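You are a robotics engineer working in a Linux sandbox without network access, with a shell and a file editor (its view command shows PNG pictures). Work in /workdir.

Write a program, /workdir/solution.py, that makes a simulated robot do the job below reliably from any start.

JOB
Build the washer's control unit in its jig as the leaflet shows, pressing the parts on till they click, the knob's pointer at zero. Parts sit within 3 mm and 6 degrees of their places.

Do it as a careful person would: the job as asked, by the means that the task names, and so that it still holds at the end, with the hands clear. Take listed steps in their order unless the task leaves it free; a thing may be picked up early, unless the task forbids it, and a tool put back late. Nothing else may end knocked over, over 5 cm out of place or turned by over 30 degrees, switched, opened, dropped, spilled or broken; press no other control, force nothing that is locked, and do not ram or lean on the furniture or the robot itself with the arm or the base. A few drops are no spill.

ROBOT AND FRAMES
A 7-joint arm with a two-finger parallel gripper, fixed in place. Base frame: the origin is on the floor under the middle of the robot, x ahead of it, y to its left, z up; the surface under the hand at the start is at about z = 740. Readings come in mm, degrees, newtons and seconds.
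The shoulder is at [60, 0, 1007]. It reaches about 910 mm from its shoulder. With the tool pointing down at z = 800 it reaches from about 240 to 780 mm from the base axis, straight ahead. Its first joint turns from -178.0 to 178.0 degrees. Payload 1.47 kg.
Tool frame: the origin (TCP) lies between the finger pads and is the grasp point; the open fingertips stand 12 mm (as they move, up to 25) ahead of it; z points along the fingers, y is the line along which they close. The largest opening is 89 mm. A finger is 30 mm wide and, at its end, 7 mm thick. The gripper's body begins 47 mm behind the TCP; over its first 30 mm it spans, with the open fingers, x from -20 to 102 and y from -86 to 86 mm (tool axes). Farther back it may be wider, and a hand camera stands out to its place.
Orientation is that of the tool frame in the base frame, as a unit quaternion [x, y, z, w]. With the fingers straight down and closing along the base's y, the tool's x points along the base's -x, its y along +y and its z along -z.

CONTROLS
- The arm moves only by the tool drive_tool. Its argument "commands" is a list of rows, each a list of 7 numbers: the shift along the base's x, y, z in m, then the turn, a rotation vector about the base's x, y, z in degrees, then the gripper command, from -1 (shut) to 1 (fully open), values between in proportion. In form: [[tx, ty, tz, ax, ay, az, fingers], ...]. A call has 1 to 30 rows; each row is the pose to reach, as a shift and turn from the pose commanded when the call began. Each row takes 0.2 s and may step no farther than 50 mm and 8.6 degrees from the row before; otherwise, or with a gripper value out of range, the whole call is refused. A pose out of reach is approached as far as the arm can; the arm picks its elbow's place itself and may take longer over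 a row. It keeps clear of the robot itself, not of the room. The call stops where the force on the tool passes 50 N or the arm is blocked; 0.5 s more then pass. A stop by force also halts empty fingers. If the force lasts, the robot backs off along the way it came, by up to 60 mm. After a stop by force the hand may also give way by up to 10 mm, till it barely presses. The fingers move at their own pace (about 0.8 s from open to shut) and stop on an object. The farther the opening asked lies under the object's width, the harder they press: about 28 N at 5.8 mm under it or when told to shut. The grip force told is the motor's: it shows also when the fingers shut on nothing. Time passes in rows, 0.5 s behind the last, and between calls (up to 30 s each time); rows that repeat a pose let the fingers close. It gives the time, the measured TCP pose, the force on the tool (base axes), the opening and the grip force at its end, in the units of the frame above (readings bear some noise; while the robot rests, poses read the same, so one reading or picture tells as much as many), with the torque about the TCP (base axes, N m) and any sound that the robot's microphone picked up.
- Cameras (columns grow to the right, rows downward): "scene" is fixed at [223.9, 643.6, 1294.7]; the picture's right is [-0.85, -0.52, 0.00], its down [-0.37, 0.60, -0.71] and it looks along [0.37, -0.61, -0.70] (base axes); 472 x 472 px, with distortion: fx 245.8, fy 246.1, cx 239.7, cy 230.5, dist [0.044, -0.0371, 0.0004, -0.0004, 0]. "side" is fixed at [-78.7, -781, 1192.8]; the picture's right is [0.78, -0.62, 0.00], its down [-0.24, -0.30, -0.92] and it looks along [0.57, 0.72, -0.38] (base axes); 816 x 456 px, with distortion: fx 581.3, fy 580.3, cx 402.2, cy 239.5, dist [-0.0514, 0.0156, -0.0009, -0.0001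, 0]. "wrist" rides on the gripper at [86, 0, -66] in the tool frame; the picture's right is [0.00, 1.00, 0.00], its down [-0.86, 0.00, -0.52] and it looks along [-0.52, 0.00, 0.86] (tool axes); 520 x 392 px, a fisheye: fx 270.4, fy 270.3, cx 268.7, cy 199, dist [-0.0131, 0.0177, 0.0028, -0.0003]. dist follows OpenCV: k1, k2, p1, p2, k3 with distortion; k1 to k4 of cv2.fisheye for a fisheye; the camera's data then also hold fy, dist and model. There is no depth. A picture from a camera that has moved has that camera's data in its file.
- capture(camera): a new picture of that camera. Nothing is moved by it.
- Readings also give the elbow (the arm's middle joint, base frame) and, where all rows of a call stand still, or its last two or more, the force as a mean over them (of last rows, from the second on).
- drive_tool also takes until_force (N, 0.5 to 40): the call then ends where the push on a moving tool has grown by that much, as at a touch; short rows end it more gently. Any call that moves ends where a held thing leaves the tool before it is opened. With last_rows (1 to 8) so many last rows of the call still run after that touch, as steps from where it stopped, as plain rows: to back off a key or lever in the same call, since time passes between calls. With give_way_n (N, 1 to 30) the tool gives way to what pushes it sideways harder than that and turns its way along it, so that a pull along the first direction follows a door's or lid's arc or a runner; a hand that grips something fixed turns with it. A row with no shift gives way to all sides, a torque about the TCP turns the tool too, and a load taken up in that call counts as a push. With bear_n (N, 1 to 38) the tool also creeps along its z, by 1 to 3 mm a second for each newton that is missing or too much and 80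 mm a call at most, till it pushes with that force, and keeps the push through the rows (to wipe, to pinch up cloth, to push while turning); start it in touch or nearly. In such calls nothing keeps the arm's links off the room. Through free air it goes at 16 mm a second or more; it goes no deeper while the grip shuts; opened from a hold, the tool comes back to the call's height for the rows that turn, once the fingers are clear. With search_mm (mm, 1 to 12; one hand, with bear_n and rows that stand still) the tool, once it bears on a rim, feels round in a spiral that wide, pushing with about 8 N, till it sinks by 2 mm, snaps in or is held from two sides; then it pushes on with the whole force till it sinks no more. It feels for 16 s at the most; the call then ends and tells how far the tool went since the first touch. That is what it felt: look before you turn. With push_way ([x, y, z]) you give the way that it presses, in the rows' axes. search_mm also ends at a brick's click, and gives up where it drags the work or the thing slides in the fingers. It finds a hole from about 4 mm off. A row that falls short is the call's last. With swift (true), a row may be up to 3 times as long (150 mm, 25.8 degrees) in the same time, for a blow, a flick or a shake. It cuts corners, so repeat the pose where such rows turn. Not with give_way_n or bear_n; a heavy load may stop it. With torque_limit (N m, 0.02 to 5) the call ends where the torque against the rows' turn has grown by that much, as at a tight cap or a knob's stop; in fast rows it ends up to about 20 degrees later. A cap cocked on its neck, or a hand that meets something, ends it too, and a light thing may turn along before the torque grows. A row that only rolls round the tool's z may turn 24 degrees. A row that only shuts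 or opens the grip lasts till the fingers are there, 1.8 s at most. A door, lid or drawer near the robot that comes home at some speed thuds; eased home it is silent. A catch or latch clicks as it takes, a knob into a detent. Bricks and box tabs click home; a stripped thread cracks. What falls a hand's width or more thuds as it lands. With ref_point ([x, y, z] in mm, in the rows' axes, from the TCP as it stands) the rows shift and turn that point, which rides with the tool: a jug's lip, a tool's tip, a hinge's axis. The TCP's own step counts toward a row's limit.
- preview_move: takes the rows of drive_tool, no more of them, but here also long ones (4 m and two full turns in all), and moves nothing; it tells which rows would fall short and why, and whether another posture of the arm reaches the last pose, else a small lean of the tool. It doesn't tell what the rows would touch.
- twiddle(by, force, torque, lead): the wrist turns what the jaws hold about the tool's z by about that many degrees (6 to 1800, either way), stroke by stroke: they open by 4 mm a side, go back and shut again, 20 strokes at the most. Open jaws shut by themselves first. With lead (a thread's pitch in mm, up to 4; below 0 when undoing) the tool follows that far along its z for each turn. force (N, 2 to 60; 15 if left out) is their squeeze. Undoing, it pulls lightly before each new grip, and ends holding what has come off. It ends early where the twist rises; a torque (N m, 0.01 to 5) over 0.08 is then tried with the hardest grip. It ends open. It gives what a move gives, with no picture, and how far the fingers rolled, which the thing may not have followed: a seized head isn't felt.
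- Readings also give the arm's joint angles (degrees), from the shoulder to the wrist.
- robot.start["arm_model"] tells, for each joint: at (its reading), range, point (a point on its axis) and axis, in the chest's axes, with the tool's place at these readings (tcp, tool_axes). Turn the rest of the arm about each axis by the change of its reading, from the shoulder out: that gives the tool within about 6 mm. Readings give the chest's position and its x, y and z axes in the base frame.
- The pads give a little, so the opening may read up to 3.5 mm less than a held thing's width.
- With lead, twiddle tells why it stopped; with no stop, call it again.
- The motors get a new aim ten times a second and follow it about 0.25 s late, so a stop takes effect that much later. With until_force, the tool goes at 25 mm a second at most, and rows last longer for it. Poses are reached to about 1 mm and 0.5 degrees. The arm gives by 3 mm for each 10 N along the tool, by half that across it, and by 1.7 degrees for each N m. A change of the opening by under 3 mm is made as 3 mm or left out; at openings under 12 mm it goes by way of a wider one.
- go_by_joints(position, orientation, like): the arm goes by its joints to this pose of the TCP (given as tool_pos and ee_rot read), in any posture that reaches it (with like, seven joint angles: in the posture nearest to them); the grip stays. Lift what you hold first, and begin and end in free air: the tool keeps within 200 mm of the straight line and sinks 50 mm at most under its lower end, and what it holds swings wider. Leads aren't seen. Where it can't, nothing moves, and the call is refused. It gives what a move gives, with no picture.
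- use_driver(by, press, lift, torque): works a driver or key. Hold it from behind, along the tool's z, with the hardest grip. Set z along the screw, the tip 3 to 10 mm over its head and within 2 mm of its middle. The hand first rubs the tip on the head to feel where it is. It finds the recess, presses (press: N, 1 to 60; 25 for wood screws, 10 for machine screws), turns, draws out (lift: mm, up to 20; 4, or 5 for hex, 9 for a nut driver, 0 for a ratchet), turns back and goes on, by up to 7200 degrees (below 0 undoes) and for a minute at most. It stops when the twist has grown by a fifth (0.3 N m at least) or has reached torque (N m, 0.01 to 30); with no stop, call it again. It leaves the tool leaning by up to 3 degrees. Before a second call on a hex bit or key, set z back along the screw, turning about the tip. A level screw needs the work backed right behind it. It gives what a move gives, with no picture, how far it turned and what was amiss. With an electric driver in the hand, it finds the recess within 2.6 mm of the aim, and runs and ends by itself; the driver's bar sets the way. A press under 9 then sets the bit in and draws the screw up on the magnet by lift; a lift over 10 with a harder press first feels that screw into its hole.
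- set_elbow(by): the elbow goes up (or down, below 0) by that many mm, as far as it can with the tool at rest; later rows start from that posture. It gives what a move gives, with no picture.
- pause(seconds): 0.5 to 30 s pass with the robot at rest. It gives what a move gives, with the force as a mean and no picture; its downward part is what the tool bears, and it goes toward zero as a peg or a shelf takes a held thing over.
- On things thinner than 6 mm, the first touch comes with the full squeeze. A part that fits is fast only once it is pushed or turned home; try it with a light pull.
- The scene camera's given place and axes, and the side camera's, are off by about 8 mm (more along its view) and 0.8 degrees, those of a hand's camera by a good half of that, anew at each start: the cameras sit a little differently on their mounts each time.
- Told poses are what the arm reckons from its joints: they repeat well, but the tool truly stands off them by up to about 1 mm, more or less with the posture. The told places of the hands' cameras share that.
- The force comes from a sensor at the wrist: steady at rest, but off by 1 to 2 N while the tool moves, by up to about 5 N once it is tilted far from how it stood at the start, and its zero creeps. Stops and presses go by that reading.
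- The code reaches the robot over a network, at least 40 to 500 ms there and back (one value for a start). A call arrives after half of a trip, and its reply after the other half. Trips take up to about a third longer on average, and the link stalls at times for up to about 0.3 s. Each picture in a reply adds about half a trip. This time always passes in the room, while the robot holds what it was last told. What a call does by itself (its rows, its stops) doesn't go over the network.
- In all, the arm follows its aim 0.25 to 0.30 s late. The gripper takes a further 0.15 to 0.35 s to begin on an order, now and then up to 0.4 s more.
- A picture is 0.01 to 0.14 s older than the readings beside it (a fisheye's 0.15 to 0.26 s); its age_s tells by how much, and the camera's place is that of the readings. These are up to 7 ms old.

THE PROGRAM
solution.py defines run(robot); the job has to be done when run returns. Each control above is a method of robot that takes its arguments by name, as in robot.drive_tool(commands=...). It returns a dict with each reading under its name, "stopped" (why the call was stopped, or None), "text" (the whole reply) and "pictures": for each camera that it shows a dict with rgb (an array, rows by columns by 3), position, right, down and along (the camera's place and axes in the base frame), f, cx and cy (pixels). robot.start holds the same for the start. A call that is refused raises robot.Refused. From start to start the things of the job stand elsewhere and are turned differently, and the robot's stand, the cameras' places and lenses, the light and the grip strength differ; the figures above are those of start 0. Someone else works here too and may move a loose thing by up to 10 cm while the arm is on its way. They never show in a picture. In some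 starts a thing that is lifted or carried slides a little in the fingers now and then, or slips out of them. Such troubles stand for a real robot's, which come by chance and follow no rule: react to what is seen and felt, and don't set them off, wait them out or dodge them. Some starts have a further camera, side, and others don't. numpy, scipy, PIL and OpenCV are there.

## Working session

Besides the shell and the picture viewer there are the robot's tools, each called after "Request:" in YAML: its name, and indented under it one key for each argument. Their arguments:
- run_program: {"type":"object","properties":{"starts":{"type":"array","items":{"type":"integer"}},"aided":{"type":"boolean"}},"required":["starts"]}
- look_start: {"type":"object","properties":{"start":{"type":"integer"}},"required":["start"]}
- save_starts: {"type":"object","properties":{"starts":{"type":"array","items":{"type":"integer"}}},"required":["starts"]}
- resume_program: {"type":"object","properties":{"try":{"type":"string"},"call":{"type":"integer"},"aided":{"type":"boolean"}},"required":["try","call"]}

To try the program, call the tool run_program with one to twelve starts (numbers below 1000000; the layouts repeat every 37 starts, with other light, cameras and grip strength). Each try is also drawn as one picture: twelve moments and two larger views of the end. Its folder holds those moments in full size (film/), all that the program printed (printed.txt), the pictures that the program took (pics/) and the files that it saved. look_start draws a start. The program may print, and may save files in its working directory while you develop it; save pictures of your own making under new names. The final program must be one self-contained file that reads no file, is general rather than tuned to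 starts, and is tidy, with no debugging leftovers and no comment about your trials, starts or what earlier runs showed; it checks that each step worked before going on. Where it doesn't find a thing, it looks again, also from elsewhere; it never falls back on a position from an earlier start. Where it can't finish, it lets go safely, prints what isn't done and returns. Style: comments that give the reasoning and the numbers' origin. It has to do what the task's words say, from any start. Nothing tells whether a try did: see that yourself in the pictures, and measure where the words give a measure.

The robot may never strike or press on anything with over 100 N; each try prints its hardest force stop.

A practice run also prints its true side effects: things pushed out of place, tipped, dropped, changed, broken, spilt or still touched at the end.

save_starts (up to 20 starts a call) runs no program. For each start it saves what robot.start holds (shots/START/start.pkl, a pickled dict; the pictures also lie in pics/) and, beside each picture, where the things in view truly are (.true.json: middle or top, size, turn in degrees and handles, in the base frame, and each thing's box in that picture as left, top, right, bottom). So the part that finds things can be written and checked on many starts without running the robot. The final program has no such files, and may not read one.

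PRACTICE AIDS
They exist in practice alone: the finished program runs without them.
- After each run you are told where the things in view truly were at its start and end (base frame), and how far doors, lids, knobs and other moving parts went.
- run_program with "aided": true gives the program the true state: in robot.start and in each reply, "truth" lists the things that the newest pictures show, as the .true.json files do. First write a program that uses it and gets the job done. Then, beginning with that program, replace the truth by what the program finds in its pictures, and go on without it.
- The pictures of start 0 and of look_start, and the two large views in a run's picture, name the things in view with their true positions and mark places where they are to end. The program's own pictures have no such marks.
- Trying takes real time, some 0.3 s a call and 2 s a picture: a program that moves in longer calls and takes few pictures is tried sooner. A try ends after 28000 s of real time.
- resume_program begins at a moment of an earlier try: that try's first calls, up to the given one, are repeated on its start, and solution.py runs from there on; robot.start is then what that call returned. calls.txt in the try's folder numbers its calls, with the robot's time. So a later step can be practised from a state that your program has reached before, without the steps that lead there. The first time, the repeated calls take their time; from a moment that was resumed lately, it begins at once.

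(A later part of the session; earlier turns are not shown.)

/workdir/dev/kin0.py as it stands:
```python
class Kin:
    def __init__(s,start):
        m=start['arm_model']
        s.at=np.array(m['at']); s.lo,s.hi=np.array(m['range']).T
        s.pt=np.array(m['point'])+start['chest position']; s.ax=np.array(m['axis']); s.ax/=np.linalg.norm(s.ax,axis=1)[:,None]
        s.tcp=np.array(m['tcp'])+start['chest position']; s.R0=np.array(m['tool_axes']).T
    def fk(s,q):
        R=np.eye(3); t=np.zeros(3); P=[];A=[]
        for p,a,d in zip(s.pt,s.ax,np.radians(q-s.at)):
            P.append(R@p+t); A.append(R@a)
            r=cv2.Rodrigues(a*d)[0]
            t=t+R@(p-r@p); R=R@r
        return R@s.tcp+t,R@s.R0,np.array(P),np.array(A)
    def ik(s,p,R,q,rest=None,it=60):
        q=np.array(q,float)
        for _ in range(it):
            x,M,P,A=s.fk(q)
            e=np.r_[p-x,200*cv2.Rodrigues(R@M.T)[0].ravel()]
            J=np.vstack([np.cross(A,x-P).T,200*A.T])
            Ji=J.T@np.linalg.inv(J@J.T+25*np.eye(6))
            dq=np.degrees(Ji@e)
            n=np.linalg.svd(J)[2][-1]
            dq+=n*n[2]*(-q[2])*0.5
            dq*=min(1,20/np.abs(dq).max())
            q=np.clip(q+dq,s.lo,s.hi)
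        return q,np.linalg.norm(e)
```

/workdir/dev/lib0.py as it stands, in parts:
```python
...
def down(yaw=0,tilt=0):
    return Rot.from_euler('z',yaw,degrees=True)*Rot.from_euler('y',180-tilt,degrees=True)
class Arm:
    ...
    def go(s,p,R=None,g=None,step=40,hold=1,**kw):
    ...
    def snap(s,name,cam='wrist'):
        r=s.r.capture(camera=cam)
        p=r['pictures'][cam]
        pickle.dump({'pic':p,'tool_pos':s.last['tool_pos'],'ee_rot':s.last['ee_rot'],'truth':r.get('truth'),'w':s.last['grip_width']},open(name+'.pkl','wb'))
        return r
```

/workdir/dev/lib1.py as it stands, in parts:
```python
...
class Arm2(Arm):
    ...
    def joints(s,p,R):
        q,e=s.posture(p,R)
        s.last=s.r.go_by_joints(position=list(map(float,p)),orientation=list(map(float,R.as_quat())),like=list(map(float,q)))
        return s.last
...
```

```bash
cd /workdir; cat >> dev/lib0.py <<'E'
def project(p,X):
    X=np.asarray(X,float)-p['position']
    c=np.stack([X@p['right'],X@p['down'],X@p['along']],-1)
    r=np.hypot(c[...,0],c[...,1])+1e-9; t=np.arctan2(r,c[...,2]); k=p['dist']
    d=t*(1+k[0]*t**2+k[1]*t**4+k[2]*t**6+k[3]*t**8)/r
    return np.stack([p['cx']+p['f']*c[...,0]*d,p['cy']+p['fy']*c[...,1]*d],-1)
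E
python3 -c "
import sys; sys.path.insert(0,'dev')
from lib0 import *
import os
parts={'cap':(289,-95),'sel':(383,-198),'disp':(331,-402),'buz':(374,-265),'rel1':(277,116),'rel2':(512,-169),'bez':(443,-296),'ring':(314,-34),'knob':(459,-219),'red':(431,-166),'grey':(582,-118)}
tiles=[]
for n,c in parts.items():
  for k in range(3):
    f=f'runs/005_start0/{n}_{k}.pkl'
    if not os.path.exists(f): continue
    p=pickle.load(open(f,'rb'))['pic']
    uv=project(p,[*c,750]); w=150 if n in('disp','bez','ring') else 110
    t=cv2.getRectSubPix(p['rgb'][:,:,::-1].copy(),(w,w),tuple(uv.tolist()))
    t=(255*(t/255.)**.7).astype(np.uint8)
    tiles.append(cv2.resize(t,(320,320),interpolation=cv2.INTER_CUBIC))
while len(tiles)%6: tiles.append(tiles[0]*0)
cv2.imwrite('tmp/a.png',np.vstack([np.hstack(tiles[i:i+6]) for i in range(0,len(tiles),6)]))
p=pickle.load(open('runs/005_start0/knob_1.pkl','rb'))['pic']
cv2.imwrite('tmp/b.png',cv2.resize(p['rgb'][:,:,::-1],None,fx=2,fy=2,interpolation=cv2.INTER_CUBIC))
"; head -30 runs/005_start0/printed.txt
```

```text
clock: 2.7
tool_pos: [449.3, -99.7, 979.5]
ee_rot: [0.708, -0.707, 0.0, 0.0]
force: [0.0, 0.0, 0.5]
torque: [0.01, 0.01, 0.0]
grip_width: 88.8
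grasp_force: 0.0
joint angles: [-14.6, -13.4, 0.2, 128.9, 0.0, 64.4, 75.5]
elbow: [43.9, 3.9, 1304.1]
chest position: [0.1, 0.0, 1006.8]
chest axes: [[1.0, 0.0, 0.0], [0.0, 1.0, 0.0], [0.0, 0.0, 1.0]]
cap 0 [-11.8, -13.1, 6.2, 165.2, 3.2, 27.9, 124.1] 5.6
cap 1 [-19.6, -14.9, 4.9, 167.0, 2.4, 28.0, 135.4] 7.5
cap 2 [15.8, -22.4, -53.9, 165.8, -34.1, 32.3, -113.6] 16.2
sel 0 [7.4, 4.9, -25.7, 145.6, 4.1, 30.3, 99.8] 24.0
sel 1 [1.5, -5.2, -34.2, 156.6, -5.9, 27.8, 4.1] 27.7
sel 2 [8.5, 4.8, -45.9, 146.9, 6.6, 30.0, -101.4] 31.4
disp 0 [13.4, 40.9, -63.5, 120.0, 49.1, 50.8, 66.7] 38.7
disp 1 [0.6, 22.2, -55.7, 133.6, 31.1, 37.5, -22.7] 42.4
disp 2 [-25.0, 23.5, -36.8, 124.1, 22.3, 38.6, -111.0] 46.1
buz 0 [42.2, 27.4, -69.0, 136.6, 41.2, 40.9, 72.1] 52.4
buz 1 [34.0, 2.7, -73.5, 150.2, 5.5, 29.2, -4.2] 56.1
buz 2 [5.7, 13.5, -50.7, 139.7, 19.9, 33.5, -111.0] 59.8
rel1 0 [51.5, -13.6, -8.1, 165.9, -3.6, 27.6, 128.8] 64.7
rel1 1 [42.7, -15.6, -8.8, 167.5, -4.4, 28.1, 139.8] 66.6
rel1 2 [79.7, -33.4, -69.6, 163.9, -50.7, 41.4, -101.8] 75.2
short 1.5561743655608737 clock: 84.1
tool_pos: [541.6, -89.9, 789.8]
ee_rot: [-0.569, 0.823, 0.002, -0.002]
force: [0.0, -0.1, 0.1]
```

View /workdir/tmp/a.png

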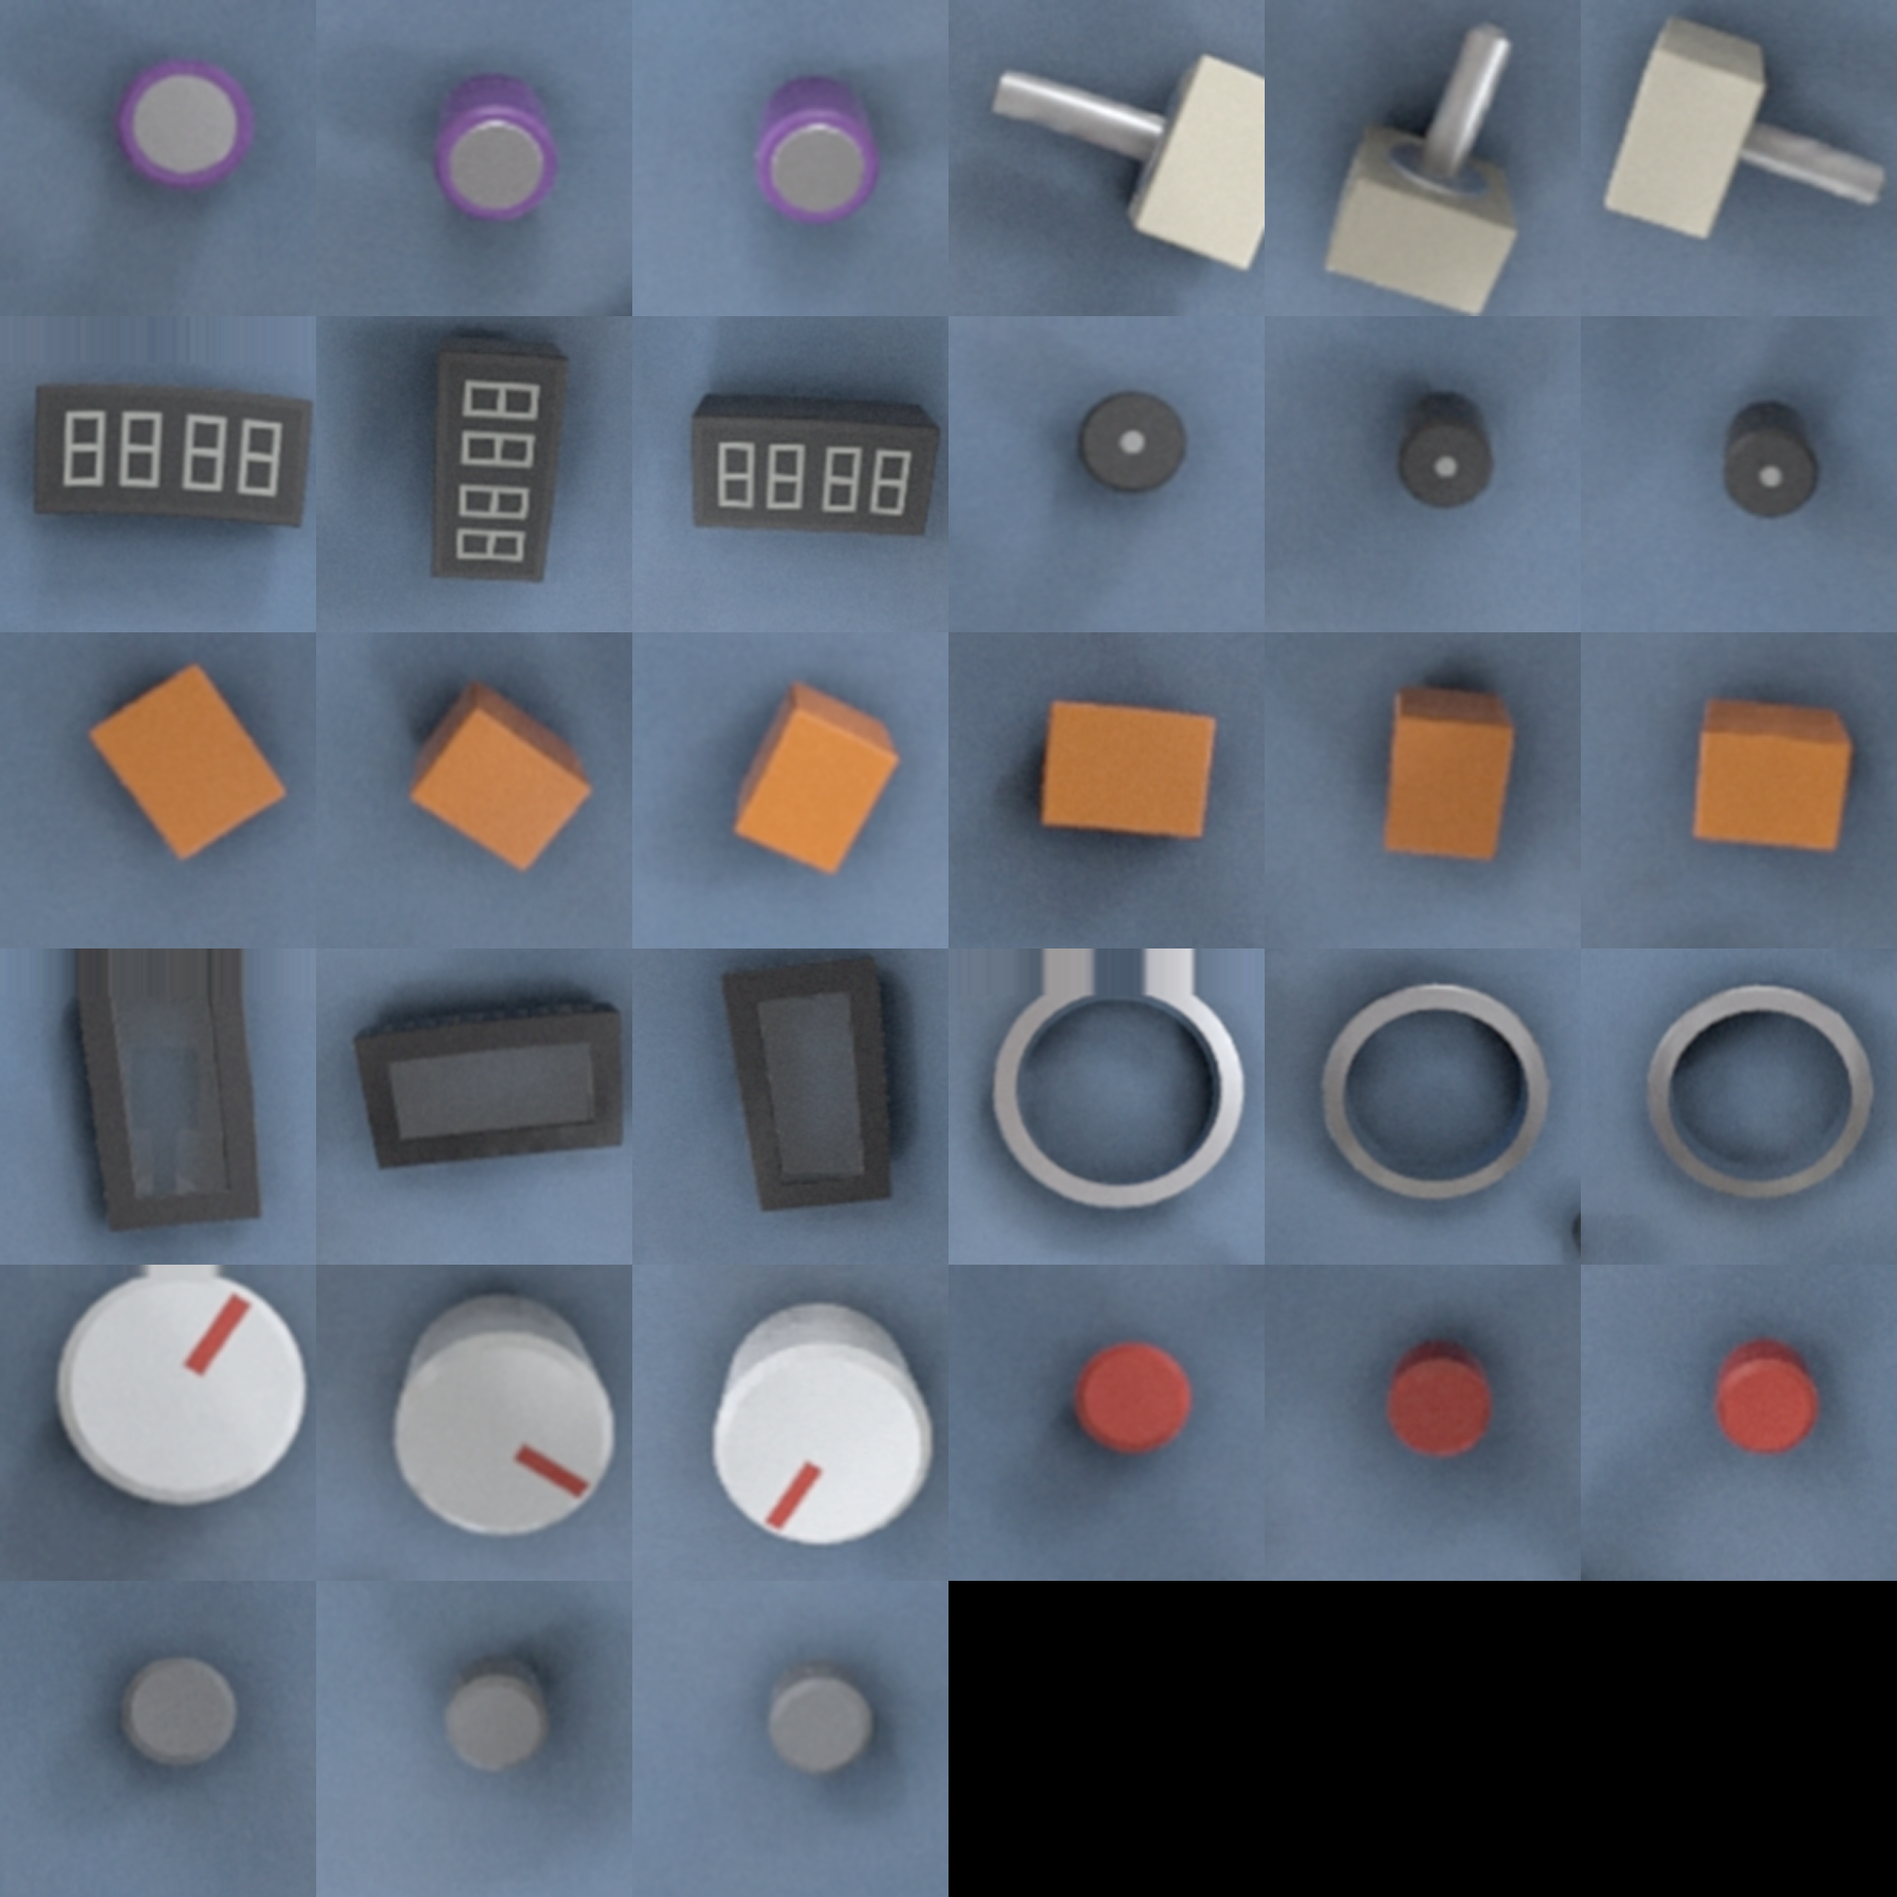

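View /workdir/tmp/b.png

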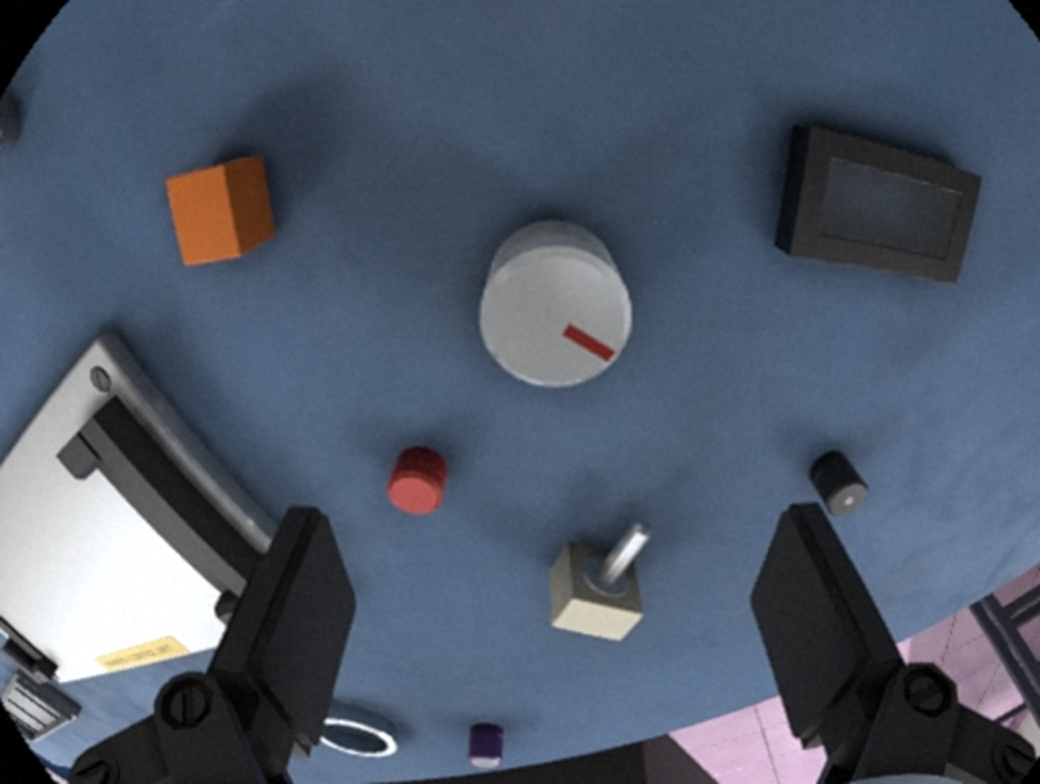

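```bash
cd /workdir; cat dev/lib0.py dev/kin0.py dev/lib1.py > solution.py; cat >> solution.py <<'E'
def run(robot):
    a=Arm2(robot)
    a.joints([450,-100,980],down(90))
    parts={'jig':((456,55),90,130),'hou':((369,383),99,115),'fas':((520,349),102,100),'brd':((633,288),90,100)}
    for n,(c,ang,h) in parts.items():
        ax=np.array([np.cos(np.radians(ang)),np.sin(np.radians(ang)),0])
        k=0
        for yaw,d,ts in ((ang,60,(-1,-.33,.33,1)),(ang+100,40,(1,0,-1)),(ang+180,60,(-1,-.33,.33,1))):
            for i,t in enumerate(ts):
                q=np.array([*c,800.])+ax*t*h
                R=down(yaw); u=np.array([np.cos(np.radians(yaw)),np.sin(np.radians(yaw)),0])
                p=q+u*d
                if i==0:
                    a.go(a.p+[0,0,50]); t0=a.last['clock']; r=a.joints(p+[0,0,50],R); print('j',r['clock']-t0,r['joint angles'])
                r=a.go(p,R)
                a.snap(f'{n}_{k}'); k+=1
    a.go(a.p+[0,0,100])
    a.joints([600,-280,850],down(180))
    for g in (1,.6,.3,0,-.3,-.6,-.8,-1):
        a.go([600,-280,775],down(180),g=g,hold=6)
        a.snap(f'fing_{g}')
        p0=a.p
        r=robot.drive_tool(commands=[[0,0,-.002*k,0,0,0,g] for k in range(1,16)],until_force=4); a.last=r
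        print(g,r['grip_width'],r['tool_pos'],r['force'],r['stopped'],r['clock'])
        r=robot.pause(seconds=.5); print(r['tool_pos'],r['force']); a.last=r
        if g==1: print(r['text'])
        a.go([600,-280,775],down(180)); print(a.p)
E
```

```text
(no output)
```

Request:
run_program:
  starts: [0]

```text
start 0: the program ran to its end; ended at 188 s after 155 calls; force stops 0; side effects: none; picture: runs/006_start0/film.png
truly, at the start (base frame, mm): unit housing middle [369.0, 383.0, 748.0], turned -81.0 degrees; circuit board middle [633.0, 288.0, 750.0], turned -90.0 degrees; purple capacitor middle [289.0, -95.0, 749.0], turned -39.0 degrees; selector switch middle [383.0, -198.0, 751.0], turned -52.0 degrees; display module middle [331.0, -402.0, 748.0], turned 121.0 degrees; buzzer middle [374.0, -265.0, 748.0], turned 59.0 degrees; relay middle [277.0, 116.0, 748.0], turned 42.0 degrees; relay middle [512.0, -169.0, 748.0], turned 64.0 degrees; relay middle [549.0, -402.0, 748.0], turned -109.0 degrees; fascia middle [520.0, 349.0, 753.0], turned -78.0 degrees; display bezel middle [443.0, -296.0, 744.0], turned -121.0 degrees; dial ring middle [314.0, -34.0, 744.0], turned 108.0 degrees; programme knob middle [459.0, -219.0, 752.0], turned 119.0 degrees; red button cap middle [431.0, -166.0, 746.0], turned -44.0 degrees; grey button cap middle [582.0, -118.0, 746.0], turned -96.0 degrees; grey button cap middle [313.0, 19.0, 746.0], turned -167.0 degrees
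truly, at the end (base frame, mm): unit housing middle [369.0, 383.0, 748.0], turned -81.0 degrees; circuit board middle [633.0, 288.0, 750.0], turned -90.0 degrees; purple capacitor middle [289.0, -95.0, 749.0], turned -39.0 degrees; selector switch middle [383.0, -198.0, 751.0], turned -52.0 degrees; display module middle [331.0, -402.0, 748.0], turned 121.0 degrees; buzzer middle [374.0, -265.0, 748.0], turned 59.0 degrees; relay middle [277.0, 116.0, 748.0], turned 42.0 degrees; relay middle [512.0, -169.0, 748.0], turned 64.0 degrees; relay middle [549.0, -402.0, 748.0], turned -109.0 degrees; fascia middle [520.0, 349.0, 753.0], turned -78.0 degrees; display bezel middle [443.0, -296.0, 744.0], turned -121.0 degrees; dial ring middle [314.0, -34.0, 744.0], turned 108.0 degrees; programme knob middle [459.0, -219.0, 752.0], turned 119.0 degrees; red button cap middle [431.0, -166.0, 746.0], turned -44.0 degrees; grey button cap middle [582.0, -118.0, 746.0], turned -96.0 degrees; grey button cap middle [313.0, 19.0, 746.0], turned -167.0 degrees
, -280.8, 752.4] [-0.1, 0.3, 0.7] stopped in row 14: the force on the tool changed by as much as was asked; the commanded pose now lies on the row's line, as far along as the tool got 137.2
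[599.7, -280.9, 752.4] [0.3, 0.4, 0.5]
clock: 138.4
tool_pos: [599.7, -280.9, 752.4]
ee_rot: [1.0, 0.001, 0.0, -0.001]
force: [0.3, 0.4, 0.5]
mean force: [0.14, 0.4, 0.54]
torque: [-0.05, 0.01, 0.01]
grip_width: 88.8
grasp_force: 0.0
joint angles: [-27.5, 42.4, -0.1, 92.8, 0.2, 44.8, -27.8]
elbow: [270.2, -108.9, 1188.0]
chest position: [0.1, 0.0, 1006.8]
chest axes: [[1.0, 0.0, 0.0], [0.0, 1.0, 0.0], [0.0, 0.0, 1.0]]
[ 599.4 -279.9  775.4]
0.6 71.0 [600.7, -280.1, 758.5] [-0.3, 0.7, 1.0] stopped in row 11: the force on the tool changed by as much as was asked; the commanded pose now lies on the row's line, as far along as the tool got 144.7
[600.7, -280.1, 758.5] [0.1, 0.6, 0.8]
[ 599.8 -279.8  775.2]
0.3 58.1 [600.1, -279.7, 761.8] [-0.1, 0.4, 0.8] stopped in row 10: the force on the tool changed by as much as was asked; the commanded pose now lies on the row's line, as far along as the tool got 151.8
[600.2, -279.8, 761.8] [0.1, 0.5, 0.8]
[ 598.9 -279.6  774.5]
0 43.9 [601.0, -280.5, 764.0] [-0.3, 0.5, 0.6] stopped in row 8: the force on the tool changed by as much as was asked; the commanded pose now lies on the row's line, as far along as the tool got 158.8
[601.0, -280.5, 764.0] [-0.2, 0.4, 0.4]
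[ 599.4 -279.9  774.3]
-0.3 30.7 [600.0, -280.3, 765.0] [-0.1, 0.4, 0.9] stopped in row 8: the force on the tool changed by as much as was asked; the commanded pose now lies on the row's line, as far along as the tool got 165.5
[600.1, -280.4, 765.0] [-0.1, 0.3, 0.4]
[ 599.3 -279.3  774.7]
-0.6 18.2 [601.2, -280.4, 765.5] [-0.2, 0.4, 0.6] stopped in row 8: the force on the tool changed by as much as was asked; the commanded pose now lies on the row's line, as far along as the tool got 172.3
[601.2, -280.4, 765.5] [0.0, 0.3, 0.5]
[ 599.3 -279.8  774.7]
-0.8 7.9 [599.8, -279.9, 765.1] [-0.3, 0.3, 0.7] stopped in row 8: the force on the tool changed by as much as was asked; the commanded pose now lies on the row's line, as far along as the tool got 179.1
[599.9, -279.9, 765.1] [-0.1, 0.1, 0.4]
[ 600.3 -280.2  775.3]
-1 0.0 [600.3, -279.8, 764.5] [0.1, 0.1, 0.6] stopped in row 7: the force on the tool changed by as much as was asked; the commanded pose now lies on the row's line, as far along as the tool got 185.8
[600.2, -279.7, 764.5] [-0.1, 0.2, 0.4]
[ 599.5 -280.   775.7]
```

```bash
cd /workdir; head -20 runs/006_start0/printed.txt; python3 -c "
import sys; sys.path.insert(0,'dev')
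from lib0 import *
def L(n): return (255*(pickle.load(open(f'runs/006_start0/{n}.pkl','rb'))['pic']['rgb'][:,:,::-1]/255.)**.75).astype(np.uint8)
def M(ns,f,c=2):
    t=[cv2.resize(L(n),None,fx=1.5,fy=1.5,interpolation=cv2.INTER_CUBIC) for n in ns]
    cv2.imwrite(f,np.vstack([np.hstack(t[i:i+c]) for i in range(0,len(t),c)]))
M(['jig_0','jig_3','jig_4','jig_6','jig_7','jig_10'],'tmp/a.png')
M(['hou_0','hou_3','hou_4','hou_6','hou_7','hou_10'],'tmp/b.png')
M(['fas_0','fas_2','fas_4','fas_5','brd_1','brd_4','brd_5','brd_6'],'tmp/c.png')
"
```

```text
j 1.5 [-9.5, -3.3, 7.4, 141.8, 0.7, 41.5, 87.4]
j 3.0 [26.9, -3.0, -0.3, 141.7, -0.2, 41.2, 16.7]
j 2.6999999999999993 [-6.4, 0.6, -12.4, 137.3, 0.2, 42.1, -108.9]
j 4.800000000000004 [43.1, 7.2, 3.0, 129.0, -0.8, 44.0, 127.6]
j 2.8999999999999986 [60.5, 21.9, 2.0, 108.5, -1.0, 49.4, 44.2]
j 2.700000000000003 [41.8, -3.2, -9.8, 141.8, -0.8, 41.3, -66.4]
j 3.9000000000000057 [34.7, 24.7, -1.4, 104.1, 0.7, 51.3, 110.9]
j 2.9000000000000057 [45.7, 29.7, 1.5, 96.3, -0.8, 53.8, 25.8]
j 2.5999999999999943 [19.5, 19.3, 1.9, 112.3, -0.8, 48.5, -80.2]
j 4.300000000000011 [23.1, 36.5, 0.3, 85.3, 0.0, 58.2, 113.4]
j 2.799999999999997 [35.3, 43.6, 0.4, 73.3, -0.4, 63.3, 25.6]
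j 2.700000000000003 [11.6, 29.3, 1.2, 97.0, -0.7, 53.6, -76.9]
1 88.8 [599.8, -280.8, 752.4] [-0.1, 0.3, 0.7] stopped in row 14: the force on the tool changed by as much as was asked; the commanded pose now lies on the row's line, as far along as the tool got 137.2
[599.7, -280.9, 752.4] [0.3, 0.4, 0.5]
clock: 138.4
tool_pos: [599.7, -280.9, 752.4]
ee_rot: [1.0, 0.001, 0.0, -0.001]
force: [0.3, 0.4, 0.5]
mean force: [0.14, 0.4, 0.54]
torque: [-0.05, 0.01, 0.01]
```

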